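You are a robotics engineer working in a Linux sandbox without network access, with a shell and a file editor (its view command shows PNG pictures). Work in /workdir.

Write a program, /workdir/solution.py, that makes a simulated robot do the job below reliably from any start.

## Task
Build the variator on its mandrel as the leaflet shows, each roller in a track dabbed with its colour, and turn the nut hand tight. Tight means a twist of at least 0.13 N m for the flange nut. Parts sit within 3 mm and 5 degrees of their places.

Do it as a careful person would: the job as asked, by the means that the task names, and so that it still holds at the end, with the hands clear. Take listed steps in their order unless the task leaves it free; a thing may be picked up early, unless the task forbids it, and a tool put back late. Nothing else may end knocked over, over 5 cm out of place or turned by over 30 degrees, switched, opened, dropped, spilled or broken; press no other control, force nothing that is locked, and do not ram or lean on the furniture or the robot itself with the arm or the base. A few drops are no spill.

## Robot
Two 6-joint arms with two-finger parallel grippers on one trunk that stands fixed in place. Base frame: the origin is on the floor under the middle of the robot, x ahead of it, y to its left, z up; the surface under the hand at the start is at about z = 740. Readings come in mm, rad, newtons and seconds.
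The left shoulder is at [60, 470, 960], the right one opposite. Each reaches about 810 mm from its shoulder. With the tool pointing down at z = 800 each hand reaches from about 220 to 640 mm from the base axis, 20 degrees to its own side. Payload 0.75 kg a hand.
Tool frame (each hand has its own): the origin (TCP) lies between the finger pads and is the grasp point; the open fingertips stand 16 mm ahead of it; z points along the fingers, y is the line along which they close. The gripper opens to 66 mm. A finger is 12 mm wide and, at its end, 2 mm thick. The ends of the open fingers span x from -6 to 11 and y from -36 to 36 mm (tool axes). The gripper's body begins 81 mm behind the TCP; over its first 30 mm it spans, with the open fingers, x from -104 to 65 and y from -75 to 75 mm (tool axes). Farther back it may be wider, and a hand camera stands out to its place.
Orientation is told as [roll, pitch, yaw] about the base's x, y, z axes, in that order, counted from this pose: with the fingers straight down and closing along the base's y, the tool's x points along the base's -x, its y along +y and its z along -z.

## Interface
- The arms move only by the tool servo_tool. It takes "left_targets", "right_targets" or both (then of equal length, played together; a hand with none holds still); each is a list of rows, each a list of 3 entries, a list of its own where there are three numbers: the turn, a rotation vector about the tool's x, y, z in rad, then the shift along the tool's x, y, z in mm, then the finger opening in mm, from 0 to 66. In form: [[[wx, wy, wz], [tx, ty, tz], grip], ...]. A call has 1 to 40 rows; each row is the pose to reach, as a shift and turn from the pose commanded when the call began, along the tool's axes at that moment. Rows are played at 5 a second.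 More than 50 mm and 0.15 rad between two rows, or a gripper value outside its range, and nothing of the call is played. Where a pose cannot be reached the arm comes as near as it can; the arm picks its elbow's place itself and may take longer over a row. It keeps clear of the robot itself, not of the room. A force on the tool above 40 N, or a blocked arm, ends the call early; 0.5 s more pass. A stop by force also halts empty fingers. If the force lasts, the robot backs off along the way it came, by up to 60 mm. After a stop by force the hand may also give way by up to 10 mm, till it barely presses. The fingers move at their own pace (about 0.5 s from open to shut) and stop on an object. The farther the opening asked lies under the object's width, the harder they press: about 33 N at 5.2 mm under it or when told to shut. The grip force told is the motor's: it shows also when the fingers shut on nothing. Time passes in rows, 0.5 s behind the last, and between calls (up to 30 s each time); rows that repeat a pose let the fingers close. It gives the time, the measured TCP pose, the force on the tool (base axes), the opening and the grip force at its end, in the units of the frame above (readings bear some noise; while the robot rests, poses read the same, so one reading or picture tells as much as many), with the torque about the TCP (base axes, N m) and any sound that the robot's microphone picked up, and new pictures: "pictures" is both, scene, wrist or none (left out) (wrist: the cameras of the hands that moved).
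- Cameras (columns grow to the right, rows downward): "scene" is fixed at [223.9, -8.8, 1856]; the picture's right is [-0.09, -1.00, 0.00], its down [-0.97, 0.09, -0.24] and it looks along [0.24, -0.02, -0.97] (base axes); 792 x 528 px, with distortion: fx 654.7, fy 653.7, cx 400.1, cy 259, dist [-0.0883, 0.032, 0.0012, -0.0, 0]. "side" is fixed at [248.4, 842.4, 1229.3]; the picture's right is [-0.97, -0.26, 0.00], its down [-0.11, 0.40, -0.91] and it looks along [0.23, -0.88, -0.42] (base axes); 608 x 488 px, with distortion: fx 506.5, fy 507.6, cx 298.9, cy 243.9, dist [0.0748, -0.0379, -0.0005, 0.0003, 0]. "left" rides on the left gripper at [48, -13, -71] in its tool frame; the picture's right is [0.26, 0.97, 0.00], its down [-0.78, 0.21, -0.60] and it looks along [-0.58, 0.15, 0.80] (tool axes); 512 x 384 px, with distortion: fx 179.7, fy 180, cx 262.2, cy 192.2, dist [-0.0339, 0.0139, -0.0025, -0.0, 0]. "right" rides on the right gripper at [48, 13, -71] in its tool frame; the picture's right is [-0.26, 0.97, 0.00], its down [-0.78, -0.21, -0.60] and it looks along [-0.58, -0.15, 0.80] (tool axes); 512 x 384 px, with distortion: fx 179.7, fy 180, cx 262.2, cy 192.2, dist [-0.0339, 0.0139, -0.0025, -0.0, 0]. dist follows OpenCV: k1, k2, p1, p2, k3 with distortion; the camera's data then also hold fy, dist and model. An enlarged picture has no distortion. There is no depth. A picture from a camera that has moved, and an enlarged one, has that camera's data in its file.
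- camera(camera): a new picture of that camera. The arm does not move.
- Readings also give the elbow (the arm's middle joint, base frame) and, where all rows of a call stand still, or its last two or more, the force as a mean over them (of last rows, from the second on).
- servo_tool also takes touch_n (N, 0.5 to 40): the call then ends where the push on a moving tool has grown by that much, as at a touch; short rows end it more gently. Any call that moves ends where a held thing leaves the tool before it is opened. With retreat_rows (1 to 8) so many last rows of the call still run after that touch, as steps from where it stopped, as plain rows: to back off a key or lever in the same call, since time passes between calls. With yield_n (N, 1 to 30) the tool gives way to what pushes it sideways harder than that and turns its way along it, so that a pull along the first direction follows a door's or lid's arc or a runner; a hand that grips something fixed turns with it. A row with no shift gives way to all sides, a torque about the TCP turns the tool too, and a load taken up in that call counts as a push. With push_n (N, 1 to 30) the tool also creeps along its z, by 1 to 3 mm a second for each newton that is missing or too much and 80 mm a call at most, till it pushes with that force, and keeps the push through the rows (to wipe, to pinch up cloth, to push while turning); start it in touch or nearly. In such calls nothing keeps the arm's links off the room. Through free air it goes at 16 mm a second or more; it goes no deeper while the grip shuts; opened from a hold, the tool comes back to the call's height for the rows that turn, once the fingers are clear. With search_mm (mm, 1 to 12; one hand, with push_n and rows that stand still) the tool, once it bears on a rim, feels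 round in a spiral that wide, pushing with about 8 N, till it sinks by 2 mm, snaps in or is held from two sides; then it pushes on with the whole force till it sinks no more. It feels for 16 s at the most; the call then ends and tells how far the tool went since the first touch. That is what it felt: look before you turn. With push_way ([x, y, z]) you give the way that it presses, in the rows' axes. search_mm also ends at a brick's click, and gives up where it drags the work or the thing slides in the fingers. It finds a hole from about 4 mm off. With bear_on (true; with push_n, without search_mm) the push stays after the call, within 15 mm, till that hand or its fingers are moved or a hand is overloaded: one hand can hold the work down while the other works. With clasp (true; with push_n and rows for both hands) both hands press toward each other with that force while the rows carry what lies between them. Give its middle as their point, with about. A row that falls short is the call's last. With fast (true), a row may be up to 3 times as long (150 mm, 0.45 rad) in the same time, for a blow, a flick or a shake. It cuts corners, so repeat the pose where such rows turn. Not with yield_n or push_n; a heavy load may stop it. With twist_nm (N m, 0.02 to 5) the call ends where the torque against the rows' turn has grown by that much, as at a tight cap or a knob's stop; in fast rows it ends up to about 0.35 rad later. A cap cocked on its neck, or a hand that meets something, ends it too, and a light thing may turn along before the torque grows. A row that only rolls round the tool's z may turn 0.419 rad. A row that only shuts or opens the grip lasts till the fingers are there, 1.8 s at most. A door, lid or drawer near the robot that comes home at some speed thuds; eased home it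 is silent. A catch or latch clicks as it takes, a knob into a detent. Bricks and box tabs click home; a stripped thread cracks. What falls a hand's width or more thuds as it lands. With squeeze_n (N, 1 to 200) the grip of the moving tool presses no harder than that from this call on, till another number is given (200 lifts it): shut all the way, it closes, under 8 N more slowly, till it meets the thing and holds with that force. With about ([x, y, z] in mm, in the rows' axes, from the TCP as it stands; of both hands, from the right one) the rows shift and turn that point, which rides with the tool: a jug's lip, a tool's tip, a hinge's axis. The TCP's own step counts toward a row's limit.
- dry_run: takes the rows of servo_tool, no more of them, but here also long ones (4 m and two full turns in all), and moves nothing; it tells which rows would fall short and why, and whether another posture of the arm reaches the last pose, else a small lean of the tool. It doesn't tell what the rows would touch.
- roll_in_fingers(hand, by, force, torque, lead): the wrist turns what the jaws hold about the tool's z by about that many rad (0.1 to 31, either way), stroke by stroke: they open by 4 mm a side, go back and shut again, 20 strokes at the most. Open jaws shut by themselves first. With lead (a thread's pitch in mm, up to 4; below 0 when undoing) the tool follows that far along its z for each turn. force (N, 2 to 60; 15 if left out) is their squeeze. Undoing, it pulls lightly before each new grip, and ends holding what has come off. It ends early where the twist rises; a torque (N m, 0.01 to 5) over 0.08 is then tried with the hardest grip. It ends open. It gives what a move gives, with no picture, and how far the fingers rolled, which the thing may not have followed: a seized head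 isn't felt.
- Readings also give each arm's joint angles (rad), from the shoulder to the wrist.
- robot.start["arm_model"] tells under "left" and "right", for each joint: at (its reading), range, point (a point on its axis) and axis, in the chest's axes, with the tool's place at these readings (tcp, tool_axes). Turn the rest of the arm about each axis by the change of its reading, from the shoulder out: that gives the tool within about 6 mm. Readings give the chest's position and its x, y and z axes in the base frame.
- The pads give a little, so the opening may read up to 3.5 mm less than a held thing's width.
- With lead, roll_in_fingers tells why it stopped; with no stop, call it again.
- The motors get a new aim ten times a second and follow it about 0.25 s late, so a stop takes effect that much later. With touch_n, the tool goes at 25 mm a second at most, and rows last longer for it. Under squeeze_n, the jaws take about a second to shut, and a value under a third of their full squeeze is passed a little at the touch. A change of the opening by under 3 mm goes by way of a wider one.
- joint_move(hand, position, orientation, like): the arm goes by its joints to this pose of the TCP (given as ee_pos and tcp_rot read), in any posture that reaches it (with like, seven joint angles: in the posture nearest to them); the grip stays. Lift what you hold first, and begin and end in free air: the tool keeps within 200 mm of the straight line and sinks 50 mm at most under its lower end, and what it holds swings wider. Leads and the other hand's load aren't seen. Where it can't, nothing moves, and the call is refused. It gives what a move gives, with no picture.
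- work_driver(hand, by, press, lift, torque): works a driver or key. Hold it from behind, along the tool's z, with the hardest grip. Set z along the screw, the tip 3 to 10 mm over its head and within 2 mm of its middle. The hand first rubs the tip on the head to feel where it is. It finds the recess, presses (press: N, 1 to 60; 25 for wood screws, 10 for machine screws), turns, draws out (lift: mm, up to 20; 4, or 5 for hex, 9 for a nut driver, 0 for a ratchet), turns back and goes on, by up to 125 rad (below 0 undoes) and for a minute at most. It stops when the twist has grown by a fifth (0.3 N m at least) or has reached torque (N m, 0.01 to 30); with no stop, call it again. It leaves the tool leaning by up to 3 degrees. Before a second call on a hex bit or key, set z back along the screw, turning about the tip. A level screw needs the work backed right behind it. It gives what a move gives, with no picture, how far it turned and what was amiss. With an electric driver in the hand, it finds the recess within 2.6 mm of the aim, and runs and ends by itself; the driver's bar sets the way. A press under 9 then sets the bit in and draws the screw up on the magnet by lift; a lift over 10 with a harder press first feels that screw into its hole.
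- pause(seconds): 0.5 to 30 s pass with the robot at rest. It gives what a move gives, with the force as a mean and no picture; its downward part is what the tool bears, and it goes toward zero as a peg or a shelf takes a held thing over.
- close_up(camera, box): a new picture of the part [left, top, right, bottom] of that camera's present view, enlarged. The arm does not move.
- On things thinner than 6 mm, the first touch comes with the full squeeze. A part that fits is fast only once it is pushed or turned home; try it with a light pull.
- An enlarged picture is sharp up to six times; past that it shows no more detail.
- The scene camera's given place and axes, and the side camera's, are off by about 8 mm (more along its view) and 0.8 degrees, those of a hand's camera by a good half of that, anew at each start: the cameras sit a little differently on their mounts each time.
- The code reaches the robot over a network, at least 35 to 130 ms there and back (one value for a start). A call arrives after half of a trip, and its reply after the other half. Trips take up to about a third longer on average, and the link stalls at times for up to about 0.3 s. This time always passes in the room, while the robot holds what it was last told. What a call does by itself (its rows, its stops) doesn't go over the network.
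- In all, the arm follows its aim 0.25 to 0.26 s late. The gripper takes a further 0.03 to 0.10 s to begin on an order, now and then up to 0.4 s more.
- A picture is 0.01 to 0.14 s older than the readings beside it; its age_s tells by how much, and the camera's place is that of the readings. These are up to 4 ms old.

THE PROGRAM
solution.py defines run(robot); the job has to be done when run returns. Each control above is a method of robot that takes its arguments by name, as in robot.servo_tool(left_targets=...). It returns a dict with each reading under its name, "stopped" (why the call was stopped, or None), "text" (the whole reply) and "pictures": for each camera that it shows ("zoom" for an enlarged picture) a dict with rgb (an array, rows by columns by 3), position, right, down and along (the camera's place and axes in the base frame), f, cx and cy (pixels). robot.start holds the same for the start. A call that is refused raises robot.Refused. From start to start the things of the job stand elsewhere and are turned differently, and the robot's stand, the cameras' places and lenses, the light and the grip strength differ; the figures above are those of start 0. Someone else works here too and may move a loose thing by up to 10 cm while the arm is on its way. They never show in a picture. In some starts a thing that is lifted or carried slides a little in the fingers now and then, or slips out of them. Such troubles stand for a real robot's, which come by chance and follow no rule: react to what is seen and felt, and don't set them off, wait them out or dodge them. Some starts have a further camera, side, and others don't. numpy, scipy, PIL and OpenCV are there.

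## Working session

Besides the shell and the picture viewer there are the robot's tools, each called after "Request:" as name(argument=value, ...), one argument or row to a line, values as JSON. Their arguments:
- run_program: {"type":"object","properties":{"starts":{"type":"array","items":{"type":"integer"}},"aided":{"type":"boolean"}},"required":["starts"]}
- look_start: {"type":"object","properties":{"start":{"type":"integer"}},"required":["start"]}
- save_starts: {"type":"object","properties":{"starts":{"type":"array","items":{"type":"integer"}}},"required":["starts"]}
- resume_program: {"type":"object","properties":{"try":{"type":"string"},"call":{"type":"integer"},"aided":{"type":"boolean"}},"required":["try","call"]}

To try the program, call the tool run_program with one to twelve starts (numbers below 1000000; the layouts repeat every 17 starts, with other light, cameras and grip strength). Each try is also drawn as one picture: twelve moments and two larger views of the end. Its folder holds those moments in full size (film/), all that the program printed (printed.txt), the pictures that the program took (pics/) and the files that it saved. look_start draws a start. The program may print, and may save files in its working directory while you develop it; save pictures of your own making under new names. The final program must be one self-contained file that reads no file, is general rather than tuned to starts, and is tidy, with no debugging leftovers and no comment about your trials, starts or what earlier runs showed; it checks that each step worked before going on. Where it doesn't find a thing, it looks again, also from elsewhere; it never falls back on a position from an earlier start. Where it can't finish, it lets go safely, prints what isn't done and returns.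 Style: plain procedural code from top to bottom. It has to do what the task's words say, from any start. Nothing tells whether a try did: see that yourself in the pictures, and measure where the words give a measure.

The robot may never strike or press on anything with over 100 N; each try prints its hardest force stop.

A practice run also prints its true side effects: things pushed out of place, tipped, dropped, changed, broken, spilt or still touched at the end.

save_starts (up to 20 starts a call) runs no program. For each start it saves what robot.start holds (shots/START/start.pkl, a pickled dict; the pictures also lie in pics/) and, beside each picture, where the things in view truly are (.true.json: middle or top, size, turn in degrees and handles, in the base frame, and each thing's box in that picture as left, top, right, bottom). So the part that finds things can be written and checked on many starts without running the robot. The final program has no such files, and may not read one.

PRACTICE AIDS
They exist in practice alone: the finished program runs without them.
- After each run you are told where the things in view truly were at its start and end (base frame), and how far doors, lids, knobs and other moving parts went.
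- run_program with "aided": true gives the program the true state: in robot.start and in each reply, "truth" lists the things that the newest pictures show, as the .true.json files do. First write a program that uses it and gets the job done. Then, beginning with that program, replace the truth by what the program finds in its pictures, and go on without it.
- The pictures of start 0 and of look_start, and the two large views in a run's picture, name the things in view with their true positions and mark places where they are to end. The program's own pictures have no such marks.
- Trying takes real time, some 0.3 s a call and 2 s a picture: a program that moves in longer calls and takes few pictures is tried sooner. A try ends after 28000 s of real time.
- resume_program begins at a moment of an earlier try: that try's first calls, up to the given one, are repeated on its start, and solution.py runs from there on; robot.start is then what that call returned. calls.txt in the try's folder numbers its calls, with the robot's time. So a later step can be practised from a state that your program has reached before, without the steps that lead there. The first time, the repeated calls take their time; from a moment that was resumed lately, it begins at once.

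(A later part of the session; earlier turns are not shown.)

```bash
cd /workdir && cat dev/h_find.py
```

```text
# ---------------------------------------------------------------- finding the parts

def colour_of(v, m, T):
    """The colour of what a view shows within a shape's outline."""
    middle, eye = apply(T, m["middle"]), v["T"][:3, 3]
    grid = np.stack(np.meshgrid(*[np.linspace(-1, 1, 26)] * 2), -1).reshape(-1, 2) * m["radius"]
    across = np.linalg.svd((middle - eye)[None])[2][1:]
    X = middle + grid @ across
    X = X[hidden(m, apply(inv(T), eye + 2 * (X - eye)), apply(inv(T), eye), 0.6)]
    X = X[in_sight(v, X, [])]
    return np.median(sample(v, project(v, X)[0][None])[0], 0) if len(X) else np.zeros(3)


def views_of(views, X, radius, most=2):
    """The views that show the surroundings of a point, the steepest first."""
    ring = X + radius * np.array([(0, 0, 0), (1, 0, 0), (0, 1, 0), (-1, 0, 0), (0, -1, 0)])
    rated = [(in_sight(v, ring, []).mean() * 3 + unit(v["T"][:3, 3] - X)[2], k) for k, v in enumerate(views)]
    return [views[k] for rating, k in sorted(rated, reverse=True)[:most] if rating > 1.8]


def table_mask(chart):
    """Which cells of the map belong to the table top."""
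    mat = (np.linalg.norm(tint(chart["rgb"] / 64) - mat_tint(chart), axis=2) < 0.17) & chart["covered"]
    count, labels, stats, _ = cv2.connectedComponentsWithStats(cv2.morphologyEx(mat.astype(np.uint8), cv2.MORPH_OPEN, np.ones((5, 5))))
    points = [np.argwhere(labels == k)[:, ::-1] for k in range(1, count) if stats[k, 4] > 0.15 * stats[1:, 4].max()]
    points += [project(MAP, apply(b["T"], b["shape"]["hull"]))[0] for b in BOARDS.values()]
    return cv2.fillConvexPoly(np.zeros(mat.shape, np.uint8), cv2.convexHull(np.vstack(points).astype(np.int32)), 1)


def unexplained(chart):
    """How much each cell of the map looks like a small thing that is not known yet."""
    logs = np.log(chart["rgb"].astype(np.float32) / 64 + 25)
    gx, gy = cv2.Sobel(logs, -1, 1, 0), cv2.Sobel(logs, -1, 0, 1)
    free = cv2.erode(table_mask(chart) * chart["covered"], np.ones((7, 7)))
    behind = apply(inv(LEAFLET["T"]), chart["points"])
    free[(behind[..., 0] > 20) & (np.abs(behind[..., 1]) < 209 + 0.7 * behind[..., 0])] = 0
    for m, T in others(*BOARDS.values()):
        X = apply(T, m["hull"])
        hull = cv2.convexHull(project(MAP, X)[0].round().astype(np.int32))
        cv2.polylines(cv2.fillConvexPoly(free, hull, 0), [hull], True, 0, int(3 + 0.12 * min(X[:, 2].max() - TABLE, 70)))
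    for h, board in BOARDS.items():
        for x, y, r, z in PEGS[h] + [(x * side, y, 4, 9) for x in range(116, 141, 6) for side in (-1, 1) for y in (-110, 110)]:
            cv2.circle(free, tuple(project(MAP, apply(board["T"], [x, y, 9]))[0].round().astype(int).tolist()), int(r / 2 + z / 10 + 1), 0, -1)
    xx, yy, xy = (cv2.GaussianBlur((a * b).sum(2) * free, (0, 0), 3.5) for a, b in ((gx, gx), (gy, gy), (gx, gy)))
    return np.sqrt(np.maximum((xx + yy) / 2 - np.hypot((xx - yy) / 2, xy), 0)) * free


def rest_guesses(k, X):
    """The ways in which a kind of part may lie at a spot."""
    stands = [BOARDS[h]["T"] @ home for h in HANDS for kept, home in STANDS[h] if kept is k]
    return ([resting(k["shape"], rz(np.radians(yaw)) @ R, X) for R, yaws in k["rests"] for yaw in yaws]
            + [T @ pose(R=rz(np.radians(yaw))) for T in stands if np.linalg.norm((T[:3, 3] - X)[:2]) < 30 for yaw in k["rests"][0][1][:4]])


def perch_guesses(k, X):
    """The ways in which a kind of part may lie on the mandrel, or on what is on it."""
    guesses, heights = [], np.arange(125.0, 0, -1)[:, None] * UP
    for spot in apply(pose(X * [1, 1, 0] + TABLE * UP, MANDREL["T"][:3, :3]), [(x, y, 0) for x in range(-60, 61, 30) for y in range(-52, 53, 26) if x or y]):
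        top = heights[(gaps(spot + heights, others(), floor=False) < 0).argmax()]
        guesses += [shifted(T, top) for T in rest_guesses(k, spot)]
    return guesses


def pixels_per_mm(v, T):
    return v["f"] / np.linalg.norm(v["T"][:3, 3] - T[:3, 3])


def best_fit(views, m, starts, solids, belief, expected=None, share=0.65):
    """Fits a shape from each of the starts; gives the best score and pose. It scores less if not that share of it is in sight."""
    sigmas = np.clip(np.array([1.3, 0.9, 0.55, 0.3, 0.15, 0.15]) * pixels_per_mm(views[0], starts[0]), [3, 2, 1.5, 1.2, 1, 1], 10)
    fits = [fit(views, m, T, belief, solids, sigmas, expected) for T in starts]
    open_view = dict(T=views[0]["T"], f=1, c=9, size=99, fingers=[])
    full = [share * len(seen_edges(open_view, m, f[0])[0]) for f in fits]
    return max(((score * min(1, count / max(n, 20)), T) for (T, score, count, _), n in zip(fits, full)), key=lambda f: f[0])


def match(views, k, guesses, reach, solids):
    """The best of the guesses about a part, each slid up to reach mm and fitted: (score, pose)."""
    views = [without_edges_of(v, solids) for v in views]
    v, m = views[0], k["shape"]
    shrink = int(np.clip(round(pixels_per_mm(v, guesses[0]) * (1.6 if k["leans"] else 0.6)), 1, 6))
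    found = search(v, m, guesses, reach, solids, shrink)
    if k["leans"]:
        tipped = [L for _, T in found[:3] for a in (0.5, 1.1) for L in leaning(T, a * k["leans"], apply(T, m["middle"]), 6)[1:]]
        tipped = [resting(m, L[:3, :3], apply(L, m["middle"])) for L in tipped]
        found = sorted(found + search(v, m, tipped, 12, solids, shrink), key=lambda f: -f[0])
    sides = {}
    for T in [T for _, T in found] or guesses[:1]:
        sides.setdefault(tuple(T[2, :3].round()), []).append(T)
    fits = [(*best_fit(views, m, starts[:n], solids, spread(5, 0.08, 0.1, 15)), starts) for starts, n in zip(sides.values(), (5, 3, 2))]
    # A nut on its head shows only circles, and these also fit one that stands upright.
    *firm, starts = max(fits, key=lambda f: f[0] - 0.15 * (k is NUT and f[1][2, 2] < -0.9))
    loose = best_fit(views, m, [firm[1]] + starts[:3], solids, spread(5, 4, 8, 15))
    score, T = loose if loose[0] > firm[0] + (0 if k["leans"] else 0.15 if k is ROLLER else 0.07) else firm
    X, middle = apply(T, m["hull"]), apply(T, m["middle"])
    sunk, sight = max(0, (ground(middle[None])[0] - X[:, 2]).max()) * (not k["leans"]), v["T"][:3, 3] - middle
    T = shifted(T, sight * sunk / sight[2])
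    return score * (1 - np.mean(gaps(apply(T, m["X"]), solids, floor=False) < -1.5)) ** 2, T


def read_colour(rgb):
    """Blue or yellow."""
    return "blue" if rgb[2] > rgb[0] else "yellow"


def adopt(k, T, v):
    """Takes a fitted pose as that of a missing part of its kind."""
    colour = read_colour(colour_of(v, k["shape"], T)) if k is ROLLER else None
    missing = [p for p in parts_of(k) if p["T"] is None]
    part = next((p for p in missing if p["colour"] == colour), missing[0])
    part.update(T=T, colour=colour)


def missing_kinds():
    return [k for k in KINDS if any(p["T"] is None for p in parts_of(k))]


def examine(X, radius, kinds, perched=False):
    """Takes a close look at a spot, and notes the missing part that lies there; a doubtful match has to hold from a second side."""
    size, earlier = max(k["shape"]["radius"] for k in kinds), []
    if all(viewpoint(h, X, 150 + size, 830)[1] is None for h in HANDS):
        return
    v = look(go_to_see(X, 150 + size, earlier), X, radius + size + 5)
    results = [(*match([v], k, perch_guesses(k, X), 20, others()), k) if perched else
               (*match([v], k, rest_guesses(k, X), radius + 0.4 * k["shape"]["radius"], others()), k) for k in kinds]
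    score, T, k = max(results, key=lambda r: r[0])
    note("examine " + k["name"], v, [(k["shape"], T)], [r[0] for r in results], X=X, kinds=[k["name"] for k in kinds], radius=radius)  #D
    if 0.5 - 0.1 * perched < score < 0.7 + perched:
        X = apply(T, k["shape"]["middle"])
        second, guesses = look(go_to_see(X, 130 + size, earlier), X, k["shape"]["radius"] + 15), [T] + rest_guesses(k, X) * (not perched)
        both, T = match([second, v], k, guesses, 8, others())
        score, G = match([second], k, [T] + guesses[1:], 8, others())
        note("examine2 " + k["name"], second, [(k["shape"], T)], [both, score])  #D
        score, T = (both, T) if both > 0.55 else (score * (both > 0.35), G)
    if score > 0.52:
        adopt(k, T, v)


def check_stands(views):
    for h in HANDS:
        for k, home in STANDS[h]:
            T = BOARDS[h]["T"] @ home
            if not is_any(k, *missing_kinds()) or any(p["T"] is not None and np.linalg.norm(p["T"][:3, 3] - T[:3, 3]) < 10 for p in PARTS):
                continue
            near = views_of(views, T[:3, 3], 20)
            score, T = best_fit(near, k["shape"], [T @ pose(R=rz(np.radians(a))) for a in k["rests"][0][1][:4]], others(), spread(1.5, 0.08, 0.1, 2))
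            note("stand " + k["name"], None, [], score)  #D
            if score > 0.42:
                adopt(k, T, near[0])
            elif is_any(k, *missing_kinds()):
                examine(T[:3, 3], 8, [k])


def find_parts(views, chart, most=20):
    """Looks closely at whatever the map shows that could be a missing part."""
    for k in [k for k in missing_kinds() if k["leans"]]:
        spots, rated = peaks(cv2.GaussianBlur(unexplained(chart), (0, 0), 13), 100, 2), []
        spots += [search(chart, k["shape"], [pose([500, y, TABLE + 5], rz(a)) for a in np.radians(range(0, 120, 15))], 230)[0][1][:3, 3]
                  for y in (380, 100, -180, -400)]
        for X in spots:
            near = views_of(views, X + 20 * UP, 50)
            if near and all(np.linalg.norm(X - T[:3, 3]) > 8 for _, T in rated):
                rated.append(match(near, k, rest_guesses(k, X), 30, others()))
        rated.sort(key=lambda r: -r[0])
        note("map " + k["name"], None, [], rated[0][0])  #D
        if rated[0][0] > 0.56:
            adopt(k, rated[0][1], views_of(views, rated[0][1][:3, 3], 50)[0])
        for X in [rated[0][1][:3, 3]] + spots:
            if is_any(k, *missing_kinds()):
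                examine(X, 30, [k])
    unseen = np.ones(chart["covered"].shape, np.uint8)
    note("map", chart, [], 0)  #D
    while most > 0 and any(not k["leans"] for k in missing_kinds()):
        spots = peaks(unexplained(chart) * unseen, 30, min(most, sum(p["T"] is None for p in PARTS)))
        most -= max(len(spots), 1)
        for X in sorted(spots, key=lambda X: X[1] * (1 if is_parked("left") else -1)):
            cv2.circle(unseen, tuple(project(MAP, X)[0].round().astype(int).tolist()), 10, 0, -1)
            kinds = [k for k in missing_kinds() if not k["leans"]]
            if kinds and gaps(X[None], [(p["shape"], p["T"]) for p in PARTS if p["T"] is not None])[0] > 2:
                examine(X, 20, kinds)


def survey():
    views = overview()
    learn_arms(map_of(views))
    chart = find_boards(views)
    W["table"] = cv2.distanceTransform(table_mask(chart), cv2.DIST_L2, 3) * 2
    check_stands(views)
    find_parts(views, chart)
```

```bash
cd /workdir && cat dev/j_job.py dev/k_run.py
```

```text
# ---------------------------------------------------------------- turning the nut

PITCH, FLAT = 1.5, np.pi / 3
NUT_HOME, TWIST = 128.5, 0.2


def see_nut(h):
    """Looks how the nut stands on the thread; gives its height on the mandrel."""
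    nut = parts_of(NUT)[0]
    v = look(h, middle_of(nut), 24)
    starts = [shifted(nut["T"], z * UP) @ pose(R=rz(a)) for z in (0, 2.5) for a in np.radians([0, -15, 15, 30])]
    score, T = best_fit([v], nut["shape"], starts, others(nut, MANDREL), spread(0.5, 2, 3, 15), share=0.2)
    note("nut", v, [(nut["shape"], T)], score)  #D
    T = alike(NUT, T, nut["T"])
    say("  nut at", (inv(MANDREL["T"]) @ T)[:3, 3], "tilt", np.degrees(T[:2, 2]), "yaw", np.degrees(yaw_of(T)), "believed", np.degrees(yaw_of(nut["T"])))  #D
    if score < 0.4:
        raise Setback("the nut is not to be seen on the thread")
    nut["T"] = pose(np.append(MANDREL["T"][:2, 3], T[2, 3]), rz(yaw_of(T)))
    return T[2, 3] - MANDREL["T"][2, 3]


def swing(h, T, first, last, pace=1.0, **options):
    """Swings the tool along the thread from one angle to another, counted from the pose T."""
    angles = np.linspace(first, last, int(abs(last - first) / 0.135 / pace) + 2)[1:]
    poses = about_shaft(angles) @ shifted(T, (PITCH * angles / (2 * np.pi))[:, None] * UP)
    return follow(h, list(joints_for(h, poses)), pace=1, **options)


def grasp_nut(h, T, pad, angle):
    """Closes the fingers on the nut's flats at the pose T, coming from where the last stroke has left them."""
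    if angle < -0.5:
        go_on(swing(h, T, angle, -0.2))
        go_on(swing(h, T, -0.2, 0))
    for _ in range(3):
        miss = mismatch(here(h), T, pad)
        if np.hypot(*miss[:2]) > 2.2 or abs(miss[2]) > 2 or np.linalg.norm(miss[3:]) > 0.07:
            descend(h, T, pad, 1.6)
        set_fingers(h, 0)
        say("  closed", ARM[h]["width"], mismatch(here(h), T, pad)[:3])  #D
        if 14.5 < ARM[h]["width"] < 18.5:
            return
        set_fingers(h, 35)
        rise(h, 10)
    raise Setback("the fingers did not close on the nut")


def tighten():
    """Runs the nut down stroke by stroke. It is tight when it stands at the foot of the thread and withstands a twist in a further stroke."""
    nut = parts_of(NUT)[0]
    stroke = plan_stroke(nut, SPANNER_GRIPS, -3.3)
    h, grip, end = stroke["hand"], stroke["grip"], stroke["angle"]
    say("TIGHTEN", h, np.degrees(end), (nut["T"] @ grip["G"])[:3, 2])  #D
    ARM[h]["grip"] = 35
    top = nut["T"] @ grip["G"]
    travel(h, within_reach(h, shifted(top, 35 * UP)))
    see_work(h)
    height, angle, stuck, withstood = see_nut(h), 0, False, 0
    for _ in range(60):
        top = shifted(top, apply(nut["T"] @ grip["G"], grip["pad"]) - apply(top, grip["pad"]))
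        start = -((np.arctan2(top[1, 1], top[0, 1]) - yaw_of(nut["T"]) + 0.05) % FLAT) + 0.05
        grasp_nut(h, about_shaft(start) @ top, grip["pad"], angle - start)
        length = 0.45 if stuck else max(start - end, 0.45)
        if height < NUT_HOME + 2 and not 0.25 < length % FLAT < 0.8:
            # The nut looks the same after a sixth of a turn, so only such a stroke shows whether it has followed.
            length -= (length - 0.8) % FLAT
        before, yaw = here(h), yaw_of(nut["T"])
        reply = swing(h, before, 0, -length, 0.35 if stuck else 1, twist_nm=TWIST)
        turned = wrap(yaw_of(here(h) @ inv(before)) + 2.5) - 2.5
        say("  turned", np.degrees([start, turned]), reply["stopped"], reply[h + "_ft_force"], reply[h + "_wrist_torque"], ARM[h]["width"])  #D
        angle = start + turned
        nut["T"] = about_shaft(turned) @ shifted(nut["T"], PITCH * turned / (2 * np.pi) * UP)
        set_fingers(h, 35)
        height = see_nut(h)
        twisted = "torque" in (reply["stopped"] or "")
        withstood = (withstood + 1 + 2 * twisted) * (stuck and abs(wrap(yaw_of(nut["T"]) - yaw, FLAT)) < 0.15)
        stuck = bool(reply["stopped"]) or abs(wrap(yaw_of(nut["T"]) - yaw - turned, FLAT)) > 0.17
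        if withstood >= 3 and height < NUT_HOME + 2:
            W["tight"] = True
            return rise(h, 60)
        if withstood > 8:
            break
    raise Setback("the nut does not come tight")


# ---------------------------------------------------------------- setbacks

def get_clear():
    """Notes a part that has left the fingers, and draws the hands up."""
    for h in HANDS:
        arm, part = ARM[h], ARM[h]["held"]
        if is_parked(h) and not part:
            continue
        stay(h, 3)
        tips = apply(here(h), [3.7, 0, 15.2])
        on_work = MANDREL["T"] is not None and np.linalg.norm((tips - MANDREL["T"][:3, 3])[:2]) < 25 and tips[2] < TABLE + 138
        if part and arm["width"] < (part["width"] - 2 if on_work else 1.5):
            part.update(T=None, last=tips)
            arm["held"] = None
            set_fingers(h, part["width"] + 3)
        elif part:
            part["width"] = arm["width"]
        elif arm["grip"] == 0:
            set_fingers(h, arm["width"] + 6)
        follow(h, plumb(h, here(h), np.clip(TABLE + 170 - tips[2], 20, 100))[1:], stride=15)


def find_work():
    """Finds the mandrel anew, near its last place."""
    m, earlier = MANDREL["shape"], []
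    for _ in range(4):
        X = MANDREL["T"][:3, 3] + 45 * UP
        v = look(go_to_see(X, 270, earlier, 935), X, 190)
        loaded = [(p["shape"], inv(MANDREL["T"]) @ p["T"]) for p in PARTS if p["seated"]]
        found = search(v, m, [MANDREL["T"] @ pose(R=rz(a)) for a in np.radians(np.arange(-45, 46, 3))], 120, shrink=3)
        score, T = max((best_fit([v], m, [T], [(s, T @ on) for s, on in loaded], spread(5, 0.2, 0.03, 5), share=0.1)
                        for T in [MANDREL["T"]] + [T for _, T in found[:4]]), key=lambda r: r[0])
        note("find work", v, [(m, T)], score)  #D
        if score > 0.5:
            W["work in doubt"] = False
            return move_work(T)
    raise Setback("the mandrel was not found again")


def find_again(k):
    """Looks for the missing parts of a kind: where they were last, on the work, and over the whole table."""
    for part in [p for p in parts_of(k) if p["last"] is not None]:
        to_work = np.linalg.norm((part["last"] - MANDREL["T"][:3, 3])[:2])
        if part["T"] is None and part["goal"] is not None and to_work < 70:
            see_seated(HANDS[int(is_parked("left"))], part, False)
        if part["T"] is None and to_work > 60:
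            examine(np.append(part["last"][:2], TABLE + 9), 45, [k])
        if part["T"] is None and to_work < 130:
            examine(apply(MANDREL["T"], [0, 0, 60]), 85, [k], True)
    if is_any(k, *missing_kinds()):
        views = overview()
        find_parts(views, map_of(views))
    if is_any(k, *missing_kinds()):
        raise Setback("the " + k["name"] + " was not found")


# ---------------------------------------------------------------- the job

PATIENCE = 3600
PATIENCE = 2400  #D


def advance(k):
    """Does the next thing that brings a part of this kind nearer to its seat."""
    for h in HANDS:
        part = ARM[h]["held"]
        if part:
            leg = dict(cost=np.inf) if "rough" in part["grip"] else plan(part, goals_for(part), (h, part["grip"]))
            say("PUT", k["name"], h, leg.get("home"), leg["cost"], leg.get("lift"), leg.get("release"))  #D
            if leg["cost"] == np.inf:
                put_down(h)
                note_mishap()
                find_again(part["kind"])
                return review()
            return fit_on(part, leg) if leg["home"] else put_aside(part, leg)
    counted = parts_of(PULLEY)[0].get("counted")
    if (k is ROLLER and counted is None) or (k is PLATE and counted != len(parts_of(ROLLER))):
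        return read_tracks()
    if is_any(k, *missing_kinds()):
        return find_again(k)
    move = next_move(k)
    say("MOVE", k["name"], move.get("hand"), move["cost"], len(move.get("legs", [])), move.get("opening"))  #D
    if move["cost"] == np.inf:
        raise Setback("no way to take the " + k["name"])
    return spin(move["turn"]) if "turn" in move else pick(move["part"], move)


def build():
    """Seats the parts in the leaflet's order and tightens the nut; after a setback it gets clear and tries anew."""
    setbacks = 0
    for _ in range(150):
        k = next((p["kind"] for p in PARTS if not p["seated"]), None)
        checkpoint(k["name"] if k else "tighten")  #D
        if W["time"] > PATIENCE and k:
            break
        try:
            if W.get("work in doubt"):
                find_work()
            elif k:
                advance(k)
            else:
                return tighten()
        except Setback as setback:
            say("SETBACK", setback)  #D
            setbacks += 1
            if setbacks > 6:  #D
                raise  #D
            if setbacks > 20:
                raise
            if k is ROLLER:
                parts_of(PULLEY)[0]["counted"] = None
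            note_mishap()
            get_clear()
    raise Setback("the job takes too long")


def withdraw():
    """Puts down what is held and takes the hands away."""
    for _ in range(4):
        try:
            for h in HANDS:
                if ARM[h]["held"]:
                    put_down(h)
            for h in HANDS:
                if not is_parked(h) and not ARM[h]["held"]:
                    carry(h, PARKED[h])
        except Setback:
            get_clear()


def run(robot):
    robot = Logged(robot)  #D
    W["robot"] = robot
    take_in(robot.start)
    for h in HANDS:
        picture = robot.start["pictures"][h]
        W["lens", h] = dict(f=picture["f"], c=np.array([picture["cx"], picture["cy"]]), size=np.array([512, 384]))
        note_mount(h, robot.start)
    try:
        survey()
        checkpoint("survey")  #D
        build()
    except (Setback, robot.Refused) as trouble:
        print("Stopped:", trouble)
        get_clear()
    withdraw()
    undone = [p["kind"]["name"] for p in PARTS if not p["seated"]] + ["tightening the nut"] * (not W.get("tight"))
    print("Not done: " + ", ".join(undone) if undone else "The variator is built and the nut is tight.")
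```

```bash
cd /workdir && cat dev/i_do.py
```

```text
# ---------------------------------------------------------------- watching the parts and the work

def alike(k, poses, T):
    """Of the poses and those that look the same for a kind of part, the one nearest to T."""
    poses = (np.reshape(poses, (-1, 1, 4, 4)) @ k["same"]).reshape(-1, 4, 4)
    best = poses[np.linalg.norm(mismatch(T, poses, k["shape"]["middle"]) * [1, 1, 1, 20, 20, 20], axis=1).argmin()]
    return best @ pose(R=rz(yaw_of(inv(best) @ T))) if k["round"] else best


def apart(part, T):
    """By how many mm a pose differs from the one believed for a part."""
    return np.linalg.norm(mismatch(part["T"], T, part["shape"]["middle"]) * [1, 1, 1, 25, 25, 25])


def see_loose(h, part):
    """Looks at a part that lies under the hand and corrects its pose; gives by how much."""
    k, X = part["kind"], middle_of(part)
    v = look(h, X, k["shape"]["radius"] + 12)
    score, T = match([v], k, [part["T"]], 8, others(part))
    if score < 0.62:
        score, T = max((score, T), match([v], k, rest_guesses(k, X), 14, others(part)), key=lambda r: r[0])
    note("loose " + k["name"], v, [(k["shape"], T)], score)  #D
    missed, part["missed"] = part["missed"], None
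    if score < 0.48:
        shown, whole = (len(seen_edges(v, k["shape"], part["T"], solids)[0]) for solids in (others(part), []))
        if shown < 0.6 * whole and missed is not None and np.linalg.norm(X - missed) < 5:
            # Something hides it from here, and it has just been seen at this place from elsewhere.
            return 0.0
        part.update(T=None, last=X, missed=X)
        raise Setback("the " + k["name"] + " is not where it was")
    T = alike(k, T, part["T"])
    say("  moved", mismatch(part["T"], T, k["shape"]["middle"]) * [1, 1, 1, 57, 57, 57])  #D
    change, part["T"] = apart(part, T), T
    return change


def see_held(h):
    """Looks how the part sits in the fingers; gives by how much that differs from what was believed."""
    part = ARM[h]["held"]
    k, m = part["kind"], part["shape"]
    part["T"] = here(h) @ part["in_hand"]
    v = look(h, middle_of(part), m["radius"] + 7)
    part["T"], solids = v["tool"] @ part["in_hand"], others(part)
    axes = np.kron(np.eye(2), v["tool"][:3, :3])
    belief = axes @ np.diag(1 / np.r_[1.5, 0.4, 1.5, np.radians([2, 8, 3])] ** 2) @ axes.T
    starts = [part["T"] @ pose(R=rz(np.radians(a))) for a in ((0, -5, 5) if k is GEAR else (0,))]
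    score, T = best_fit([v], m, starts, solids, belief, share=0.4)
    for pivots, reach in ((np.arange(-30, 31, 5), 6), (np.arange(-105, 106, 7.5), 12)):
        if score < 0.55 or (k is SLIDER and reach < 12):
            pad = apply(v["tool"], part["grip"]["pad"])
            guesses = [nudge(G, np.r_[0, 0, 0, a * v["tool"][:3, 1]], pad) for G in starts for a in np.radians(pivots)]
            found = [G for _, G in search(v, m, guesses, reach, solids, 3)[:6]] or starts
            better, G = best_fit([v], m, found, solids, belief / 4, share=0.4)
            if better > max(score + 0.03, 0.35 + 0.01 * min(apart(part, alike(k, G, part["T"])), 15)):
                score, T = better, G
    note("held " + k["name"], v, [(m, T)], score)  #D
    part["unseen"] = (part["unseen"] + 1) * (score < 0.35)
    if part["unseen"]:
        return 0.0
    T = alike(k, T, part["T"])
    say("  slid", mismatch(part["in_hand"], inv(v["tool"]) @ T, m["middle"]) * [1, 1, 1, 57, 57, 57], "width", ARM[h]["width"])  #D
    change = apart(part, T)
    part.update(T=T, in_hand=inv(v["tool"]) @ T)
    part["grip"] = dict(part["grip"], G=inv(part["in_hand"]))
    return change


def move_with(thing, T, riders):
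    step = T @ np.linalg.inv(thing["T"])
    for t in [thing] + riders:
        t["T"] = step @ t["T"]


def move_work(T):
    """Takes the mandrel, with all that is on it, to stand at T."""
    move_with(MANDREL, T, [p for p in PARTS if p["seated"]])


def correct(v, thing, belief):
    """Fits the mandrel, the pulley face or the plate anew, and moves along what it carries; gives the score, or none if it is hidden."""
    m, solids = thing["shape"], others(thing)
    if len(seen_edges(v, m, thing["T"], solids)[0]) < 60:
        return []
    score, T = best_fit([v], m, [thing["T"]], solids, belief, share=0)
    note("work " + thing.get("kind", dict(name="mandrel"))["name"], v, [(m, T)], score)  #D
    say("  off", mismatch(thing["T"], T, np.zeros(3)) * [1, 1, 1, 57, 57, 57])  #D
    if score > 0.45 and thing is MANDREL:
        move_work(T)
    elif score > 0.45:
        off = (T - MANDREL["T"])[:3, 3] * [1, 1, 0]
        move_work(shifted(MANDREL["T"], unit(off) * max(np.linalg.norm(off) - 0.8, 0)))
        move_with(thing, T, riders_of(thing))
    return [score]


def riders_of(part):
    return [p for p in parts_of(ROLLER if part["kind"] is PULLEY else SLIDER) if p["seated"]]


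def turn_evidence(v, wheel, angles):
    """For each further turn of the pulley face or the plate, how much the edges that would move speak for it."""
    m = wheel["shape"]
    telling = np.linalg.norm(np.cross(unit(np.cross(UP, m["X"])), m["D"]), axis=1) > 0.4
    shown = [(dict(m, X=m["X"][telling], D=m["D"][telling], sides=m["sides"][:0]), wheel)]
    shown += [(p["shape"], p) for p in riders_of(wheel) if p["kind"] is SLIDER]
    evidence, still = np.zeros(len(angles)), others(*turning_parts())
    for n, S in enumerate(wheel["T"] @ pose(R=rz(angles)) @ inv(wheel["T"])):
        for m, part in shown:
            T = S @ part["T"]
            X, D = seen_edges(v, m, T, still + [(p["shape"], S @ p["T"]) for p in turning_parts() if p is not part])
            if len(X):
                u, normals, _ = edge_lines(v, apply(T, X), D @ T[:3, :3].T)
                evidence[n] += m["step"] * (match_edges(v, u, normals, 0.7 * pixels_per_mm(v, T))[1] - 0.3).sum()
    return evidence - 10 * np.abs(angles)


def see_turn(v):
    """Finds how far the pulley face and the plate have turned on the shaft. The plate has some play on the ribs, less with a slider."""
    face, plate, angles = parts_of(PULLEY)[0], parts_of(PLATE)[0], np.radians(np.arange(-60, 60, 1.5))
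    merit = turn_evidence(v, face, angles)
    if plate["seated"]:
        slack = wrap(yaw_of(plate["T"]) - yaw_of(face["T"]) + angles - angles[:, None], THIRD)
        merit = merit[:, None] + turn_evidence(v, plate, angles) - 300 * np.maximum(np.abs(slack) - (0.04 if riders_of(plate) else 0.095), 0)
    for wheel, k in zip((face, plate), np.unravel_index(merit.argmax(), merit.shape)):
        say("  turned by", np.degrees(angles[k]), merit.max())  #D
        move_with(wheel, wheel["T"] @ pose(R=rz(angles[k])), riders_of(wheel))


def see_work(h):
    """Looks at the mandrel and what turns on it, and corrects the poses of those that are in sight."""
    v = look(h, apply(MANDREL["T"], [0, 0, 70]), 85)
    scores = correct(v, MANDREL, spread(1, 0.2, 0.03, 1))
    wheels = [p for p in parts_of(PULLEY) + parts_of(PLATE) if p["seated"]]
    if wheels:
        for wheel in wheels:
            correct(v, wheel, spread(0.6, 0.2, 0.3, 0.05))
        see_turn(v)
        for wheel in wheels:
            scores += correct(v, wheel, spread(0.4, 0.2, 0.2, 0.7))
    if max(scores, default=1) < 0.45:
        W["work in doubt"] = True
        raise Setback("the mandrel is not where it was")
    return v


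def blueness(v, X, solids):
    """How much more blue than red a view shows at some points; zero if they are hidden."""
    X = X[in_sight(v, X, solids)]
    return np.diff(tint(np.median(sample(v, project(v, X)[0][None])[0], 0)))[0] if len(X) > 2 else 0.0


def read_tracks():
    """Notes which colour each track of the seated pulley face is dabbed with, and which tracks hold a roller.

    A knock may throw a roller out, or spin the face unseen by a third of a turn."""
    face, dabs, fillings, earlier = parts_of(PULLEY)[0], np.zeros(6), np.zeros(6), []
    patch, seated = 2.2 * np.array([(0, 0, 0), (0, 1, 0), (0, -1, 0), (0.74, 0, 0.68), (-0.74, 0, -0.68)]), riders_of(face)
    while (not fillings.all() if seated else np.count_nonzero(dabs) < 5) and len(earlier) < 4:
        v = see_work(go_to_see(middle_of(face), 190, earlier, 900))
        for n, track in enumerate(face["T"] @ pose(R=rz(TRACKS))):
            dabs[n] += blueness(v, apply(track, DAB + patch + 0.2 * UP), others())
            fillings[n] = fillings[n] or blueness(v, apply(track, patch + [30.7, 0, 27]), others(*seated))
    say("tracks", dabs, fillings)  #D
    face.setdefault("dabs", ["blue" if b > np.median(dabs) else "yellow" for b in dabs])
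    for part in seated:
        part.update(T=None, seated=False, last=middle_of(part), goal=part["T"])
    for T, dab, filling in sorted(zip(roller_places(), face["dabs"], fillings), key=lambda track: track[2] == 0):
        part = next((p for p in seated if p["colour"] == dab and not p["seated"]), None)
        if part and (filling == 0 or filling * (1 if dab == "blue" else -1) > 0.33):
            part.update(T=T, seated=True)
    face["counted"] = len(riders_of(face))


def is_home(k, T, goal):
    miss = mismatch(goal, alike(k, T, goal), k["shape"]["middle"])
    askew = np.linalg.norm(miss[3:] if k is SLIDER else np.cross(T[:3, 2], goal[:3, 2]))
    return np.hypot(*miss[:2]) < 3 and abs(miss[2]) < 2.5 and askew < 0.11


def in_notch(T):
    """The place of a slider in the notch of the plate that is nearest to T."""
    plate = parts_of(PLATE)[0]["T"]
    return alike(SLIDER, [plate @ pose(R=rz(n * THIRD)) @ pose([44, 0, SLIDER["seat"] - PLATE["seat"]]) for n in range(3)], T)


def see_work_with(h, part, goal):
    """Looks at the work, supposing that a roller or slider lies at its goal; gives how far the pulley seems to have shifted."""
    face = parts_of(PULLEY)[0]
    before = face["T"][:3, 3]
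    part.update(T=in_notch(goal) if part["kind"] is SLIDER else goal, seated=True)
    try:
        see_work(h)
    finally:
        part.update(T=None, seated=False)
    return face["T"][:3, 3] - before


def see_seated(h, part, felt):
    """Looks whether a part has reached its seat.

    One look will do if the hand has felt it go down. Else it takes two sides, as it always does to tell the height of a slider."""
    k, m = part["kind"], part["shape"]
    goal, earlier, views, trusted = part["goal"], [here(h)], [], felt and k is not SLIDER
    for n in range(3):
        if n or not felt:
            h = go_to_see(apply(goal, m["middle"]), 130 + m["radius"], earlier)
        if is_any(k, ROLLER, SLIDER):
            shift = see_work_with(h, part, goal)
            goal, views = alike(k, goals_for(part), goal), [dict(v, T=shifted(v["T"], shift)) for v in views]
        X, solids = apply(goal, m["middle"]), others(part)
        views.insert(0, look(h, X, m["radius"] + (12 + 12 * n if felt else 35)))
        if not (n or trusted):
            continue
        shrink = int(np.clip(pixels_per_mm(views[0], goal) * 0.6, 1, 6))
        starts = [goal @ pose(R=rz(a)) for a in (0, -0.06, 0.06)]
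        starts += [T for _, T in search(views[0], m, starts[:1], 2.5, solids, shrink)]
        score, T = best_fit(views[:1] if trusted else views, m, starts, solids, spread(1, 1, 0.7, 5), share=0.25)
        say("  firm", score, mismatch(goal, T, m["middle"]) * [1, 1, 1, 57, 57, 57], [unit(X - v["T"][:3, 3]) for v in views])  #D
        if n and not (trusted and score > 0.45 and is_home(k, T, goal)):
            guesses = [L for z in np.arange(0, k["mouth"] - k["seat"] + 5, 4) for L in leaning(shifted(goal, z * UP), 0.3, X + z * UP)]
            starts = [goal] + [G for _, G in search(views[0], m, guesses, 10, solids, shrink)[:6]]
            starts += [shifted(T, z * (views[0]["T"][:3, 3] - X) / (views[0]["T"][2, 3] - X[2])) for z in (0, 4, 8)]
            other, G = best_fit(views, m, starts, solids, spread(3, 3, 8, 15), share=0.25)
            score, T = (other, G) if other > score + 0.03 else (score, T)
            part["T"] = T if score > 0.55 else None
        note("seated " + k["name"], views[0], [(m, T)], score)  #D
        say("  off", mismatch(goal, T, m["middle"]) * [1, 1, 1, 57, 57, 57])  #D
        if score > 0.45 and is_home(k, T, goal):
            return part.update(T=in_notch(T) if k is SLIDER else T, seated=True)


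# ---------------------------------------------------------------- handling the parts

def rise(h, height, **options):
    return go(h, plumb(h, here(h), height)[1:], stride=15, **options)


def descend(h, T, point, near=1.3, above=1.5, then_creep=False):
    """Brings the tool down to a pose, and tries anew where it lands too far to the side or above.

    Before creeping on, a pent-up force in the joints counts as a miss too, since it pushes the tool aside when they break loose."""
    for n in range(6):
        miss = settle(h, T, point)
        aside = np.hypot(*miss[:2]) + then_creep * 0.2 * max(np.hypot(*ARM[h]["force"][:2]) - 4, 0)
        say("  settled", miss, ARM[h]["force"])  #D
        if aside < near + 0.15 * n and -above - 0.15 * n < miss[2] < 1.5 + 0.25 * n:
            return
    if miss[2] < -above - 1.5:
        raise Setback("the hand met something on its way down")


def creep(h, point, to, guided=(0, 0), via=None):
    """Lets a point of the tool creep down toward a place till it meets something; gives how far above the place it ends.

    guided: between these heights above the place it goes on even where it is slowed."""
    arm = ARM[h]
    while True:
        at, lead = apply(here(h), point), arm["lead"]
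        left = at[2] - to[2]
        way = via - at if via is not None and at[2] > via[2] + 6 else np.append((to - at)[:2], -np.clip(left, 15, 25))
        rows = int(np.clip(left / 3 + 2, 3, 8 if left < guided[1] else 4))
        go_on(stay(h, rows, push_n=4.5, push_way=(unit(way) @ forward(h, arm["q"] + lead)[:3, :3]).tolist()))
        arm["lead"] = lead
        went = at[2] - apply(here(h), point)[2]
        say("  crept to", apply(here(h), point) - to, "force", arm["force"])  #D
        if left - went < -1.5 or went < (0.4 if guided[0] < left - went < guided[1] else 1.4 * rows - 1):
            return left - went


def close_on(h, grip):
    set_fingers(h, 0)
    say("  closed", ARM[h]["width"], "for", grip["width"])  #D
    if not (2 if "rough" in grip else grip["width"] - 4.5) < ARM[h]["width"] < grip["width"] + 2.5:
        raise Setback("the fingers did not close on the part")


def way_out(part):
    """The shift to the side that a part needs before it can be lifted past its neighbours."""
    solids = [(p["shape"], p["T"]) for p in PARTS if p is not part and p["T"] is not None and not p["seated"]]
    shifts = [np.zeros(3)] + [8 * rz(a)[:, 0] for a in np.arange(8) * np.pi / 4]
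    room = [clearance(shifted(part["T"], d + np.arange(2, 30, 1.5)[:, None] * UP), part_points(part), solids, floor=False) for d in shifts]
    return shifts[0 if room[0] > 0 else np.argmax(room)]


def pick(part, leg):
    """Takes a part up, unless a close look shows that it needs another grip."""
    h, grip = leg["hand"], leg["grip"]
    ARM[h]["grip"] = min(leg["opening"], 66)
    travel(h, within_reach(h, shifted(part["T"] @ grip["G"], 40 * UP)))
    if see_loose(h, part) > 3.5:
        return
    T = part["T"] @ grip["G"]
    descend(h, T, grip["pad"])
    if grip["pad"][2] > 14 and clearance(shifted(T, -2.5 * UP), hand_points(ARM[h]["width"]), others(part)) < 0:
        # A grip with the very tips holds only if these touch what the part lies on.
        creep(h, grip["pad"], apply(T, grip["pad"]))
    close_on(h, grip)
    in_hand = inv(here(h)) @ part["T"]
    in_hand[1, 3] = inv(grip["G"])[1, 3]
    part.update(in_hand=in_hand, grip=grip, width=ARM[h]["width"], origin=middle_of(part), goal=None, unseen=0)
    ARM[h]["held"] = part
    aside = way_out(part)
    if aside.any():
        go(h, [joints_for(h, shifted(here(h), aside + UP))], stride=4)
    rise(h, 35)
    if "rough" not in grip:
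        see_held(h)


def let_go(h, opening, height):
    part, ARM[h]["held"] = ARM[h]["held"], None
    if part:
        part.update(T=None, last=apply(here(h) @ part["in_hand"], part["shape"]["middle"]))
    set_fingers(h, opening)
    if ARM[h]["width"] > opening + 1.2:
        # The fingertips have sunk round the walls of a track, and would lift the pulley face.
        set_fingers(h, ARM[h]["width"] + 3.2)
    reply = follow(h, plumb(h, here(h), height)[1:], stride=15)
    if reply["stopped"]:
        get_clear()


def put_aside(part, leg):
    """Puts the held part down on the table, to be taken up another way."""
    h, k = leg["hand"], part["kind"]
    part["goal"] = None
    travel(h, within_reach(h, shifted(leg["to"] @ inv(part["in_hand"]), 35 * UP)))
    if see_held(h) > 3.5:
        return
    point = apply(part["in_hand"], k["shape"]["middle"])
    descend(h, shifted(leg["to"] @ inv(part["in_hand"]), (leg["lift"] + 1.3) * UP), point, 2.5)
    let_go(h, leg["release"], 40)
    R = min((leg["to"][:3, :3] @ R.T for R, _ in k["rests"]), key=lambda R: -R[2, 2])
    part["T"] = resting(k["shape"], turn(np.cross(R[:, 2], UP)) @ leg["to"][:3, :3], part["last"])


def put_down(h):
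    """Feels what a hand holds down onto a free spot of the table, however it hangs in the fingers."""
    part = ARM[h]["held"]
    pad, opening, options = part["grip"]["pad"], min(ARM[h]["width"] + 9, 66), []
    below = (apply(here(h), pad) - apply(here(h) @ part["in_hand"], part["shape"]["hull"]))[:, 2].max()
    for X in free_spots(part) or [part["origin"]]:
        for n, R in enumerate((here(h)[:3, :3], DOWN)):
            for T in [pose(X + below * UP - R @ pad, R) for R in rz(np.arange(12) * np.pi / 6) @ R]:
                options.append((strain(h, column(T, 60)).max() + 15 * n, T))
    options = sorted((o for o in options if o[0] < np.inf), key=lambda o: o[0])
    if not options:
        raise Setback("no place to put the " + part["kind"]["name"] + " down")
    T = next((T for _, T in options if clearance(column(T, 60), hand_points(opening), others(part), floor=False) > 0), options[0][1])
    travel(h, shifted(T, (part["shape"]["radius"] + 10) * UP))
    creep(h, pad, apply(T, pad) - below * UP)
    let_go(h, opening, 50)
    part["goal"] = None


def lower_onto(h, part, goal, offset):
    """Lowers the held part toward its goal, aimed off by an offset outward and sideways; gives how far above the goal it stops."""
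    k, m = part["kind"], part["shape"]
    foot = apply(inv(goal), np.append(apply(goal, m["middle"])[:2], apply(goal, m["hull"])[:, 2].min()))
    outward = unit((apply(goal, foot) - MANDREL["T"][:3, 3]) * [1, 1, 0] + [1e-3, 0, 0])
    offset = offset[0] * outward + offset[1] * np.cross(UP, outward)
    over, notch = shifted(goal, offset + (k["mouth"] - k["seat"] + 2.5) * UP), None
    if k is SLIDER:
        over, goal = shifted(over, -0.8 * outward), shifted(in_notch(goal), 0.5 * outward)
        notch = apply(goal, foot) + offset + 7.5 * UP
    descend(h, over @ inv(part["in_hand"]), apply(part["in_hand"], foot), 0.6 if is_any(k, ROLLER, SLIDER) else 1, 5, True)
    return creep(h, apply(part["in_hand"], foot), apply(goal, foot), (k["drop"], k["mouth"] - k["seat"] - 5), notch)


def lookout(h, part, goal):
    """Where to hover with a part over its goal; for a slider so that neither it nor the fingers hide its rib."""
    over = shifted(goal @ inv(part["in_hand"]), rise_over(part["kind"]) * UP)
    if part["kind"] is not SLIDER:
        return within_reach(h, over)
    marks = apply(goal, [(x, y, 7.4) for x in (-5, 0, 5) for y in (-6.7, 6.7)] + [(x, y, 15.4) for x in (-1, 4, 9) for y in (-2, 2)])
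    fingers, eye, in_part, rated = fingers_shape(ARM[h]["width"]), mount(h)[:3, 3], inv(part["in_hand"]), []
    for aside in [(x, y, 0) for x in (0, 8, 16, 24) for y in (0, -10, 10, -20, 20)]:
        T = within_reach(h, shifted(over, goal[:3, :3] @ aside))
        X = apply(inv(T), marks)
        covered = hidden(fingers, X, eye, -1) | hidden(part["shape"], apply(in_part, X), apply(in_part, eye), -1)
        rated.append((covered.mean() + 0.015 * np.linalg.norm(aside) + (strain(h, T) == np.inf), T))
    return min(rated, key=lambda r: r[0])[1]


def review():
    """Takes a good look at the work from above."""
    see_work(go_to_see(apply(MANDREL["T"], [0, 0, 85]), 190, [], 900))


def fit_on(part, leg):
    """Lowers the held part onto its seat and lets it go; where it catches, tries a little to the side."""
    h, k = leg["hand"], part["kind"]
    part["goal"] = leg["to"]
    for n, offset in enumerate(((0, 0), (0, 0), (0, 0.7), (0, -0.7), (-1, 0), (1, 0), (0, 1.4), (0, -1.4))):
        travel(h, lookout(h, part, part["goal"]))
        slid = see_held(h)
        see_work(h)
        goal = part["goal"] = alike(k, goals_for(part), leg["to"])
        if part["unseen"] > 1:
            break
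        if slid > 3.5 or np.linalg.norm((goal - leg["to"])[:3, 3]) > 5:
            return
        left = lower_onto(h, part, goal, offset)
        say("  left", left, "lift", leg["lift"])  #D
        if left < k["drop"] or (n > 3 and left < leg["lift"] + 1.5):
            let_go(h, leg["release"], max(40, 150 + TABLE - apply(here(h), part["grip"]["pad"])[2]))
            see_seated(h, part, True)
            if not part["seated"]:
                raise Setback("the " + k["name"] + " is not in its seat")
            return
    note_mishap()
    put_down(h)
    review()
    raise Setback("the " + k["name"] + " does not go down")


def spin(angle):
    """Turns the pulley face on its boss, so that the next place to fill comes within reach."""
    plate = parts_of(PLATE)[0]
    part, holds = (plate, PLATE["grips"]) if plate["seated"] else (parts_of(PULLEY)[0], RIM_GRIPS)
    stroke = plan_stroke(part, holds, angle)
    h, grip = stroke["hand"], stroke["grip"]
    say("spin", h, np.degrees(stroke["angle"]), "of", np.degrees(angle))  #D
    ARM[h]["grip"] = stroke["opening"]
    travel(h, within_reach(h, shifted(part["T"] @ grip["G"], 35 * UP)))
    see_work(h)
    descend(h, part["T"] @ grip["G"], grip["pad"])
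    close_on(h, grip)
    start = here(h)
    go(h, list(joints_for(h, about_shaft(np.linspace(0, stroke["angle"], int(abs(stroke["angle"]) / 0.07) + 2)[1:]) @ start)))
    spin_model(yaw_of(here(h) @ inv(start)))
    let_go(h, stroke["opening"], 35)
    see_work(h)
```

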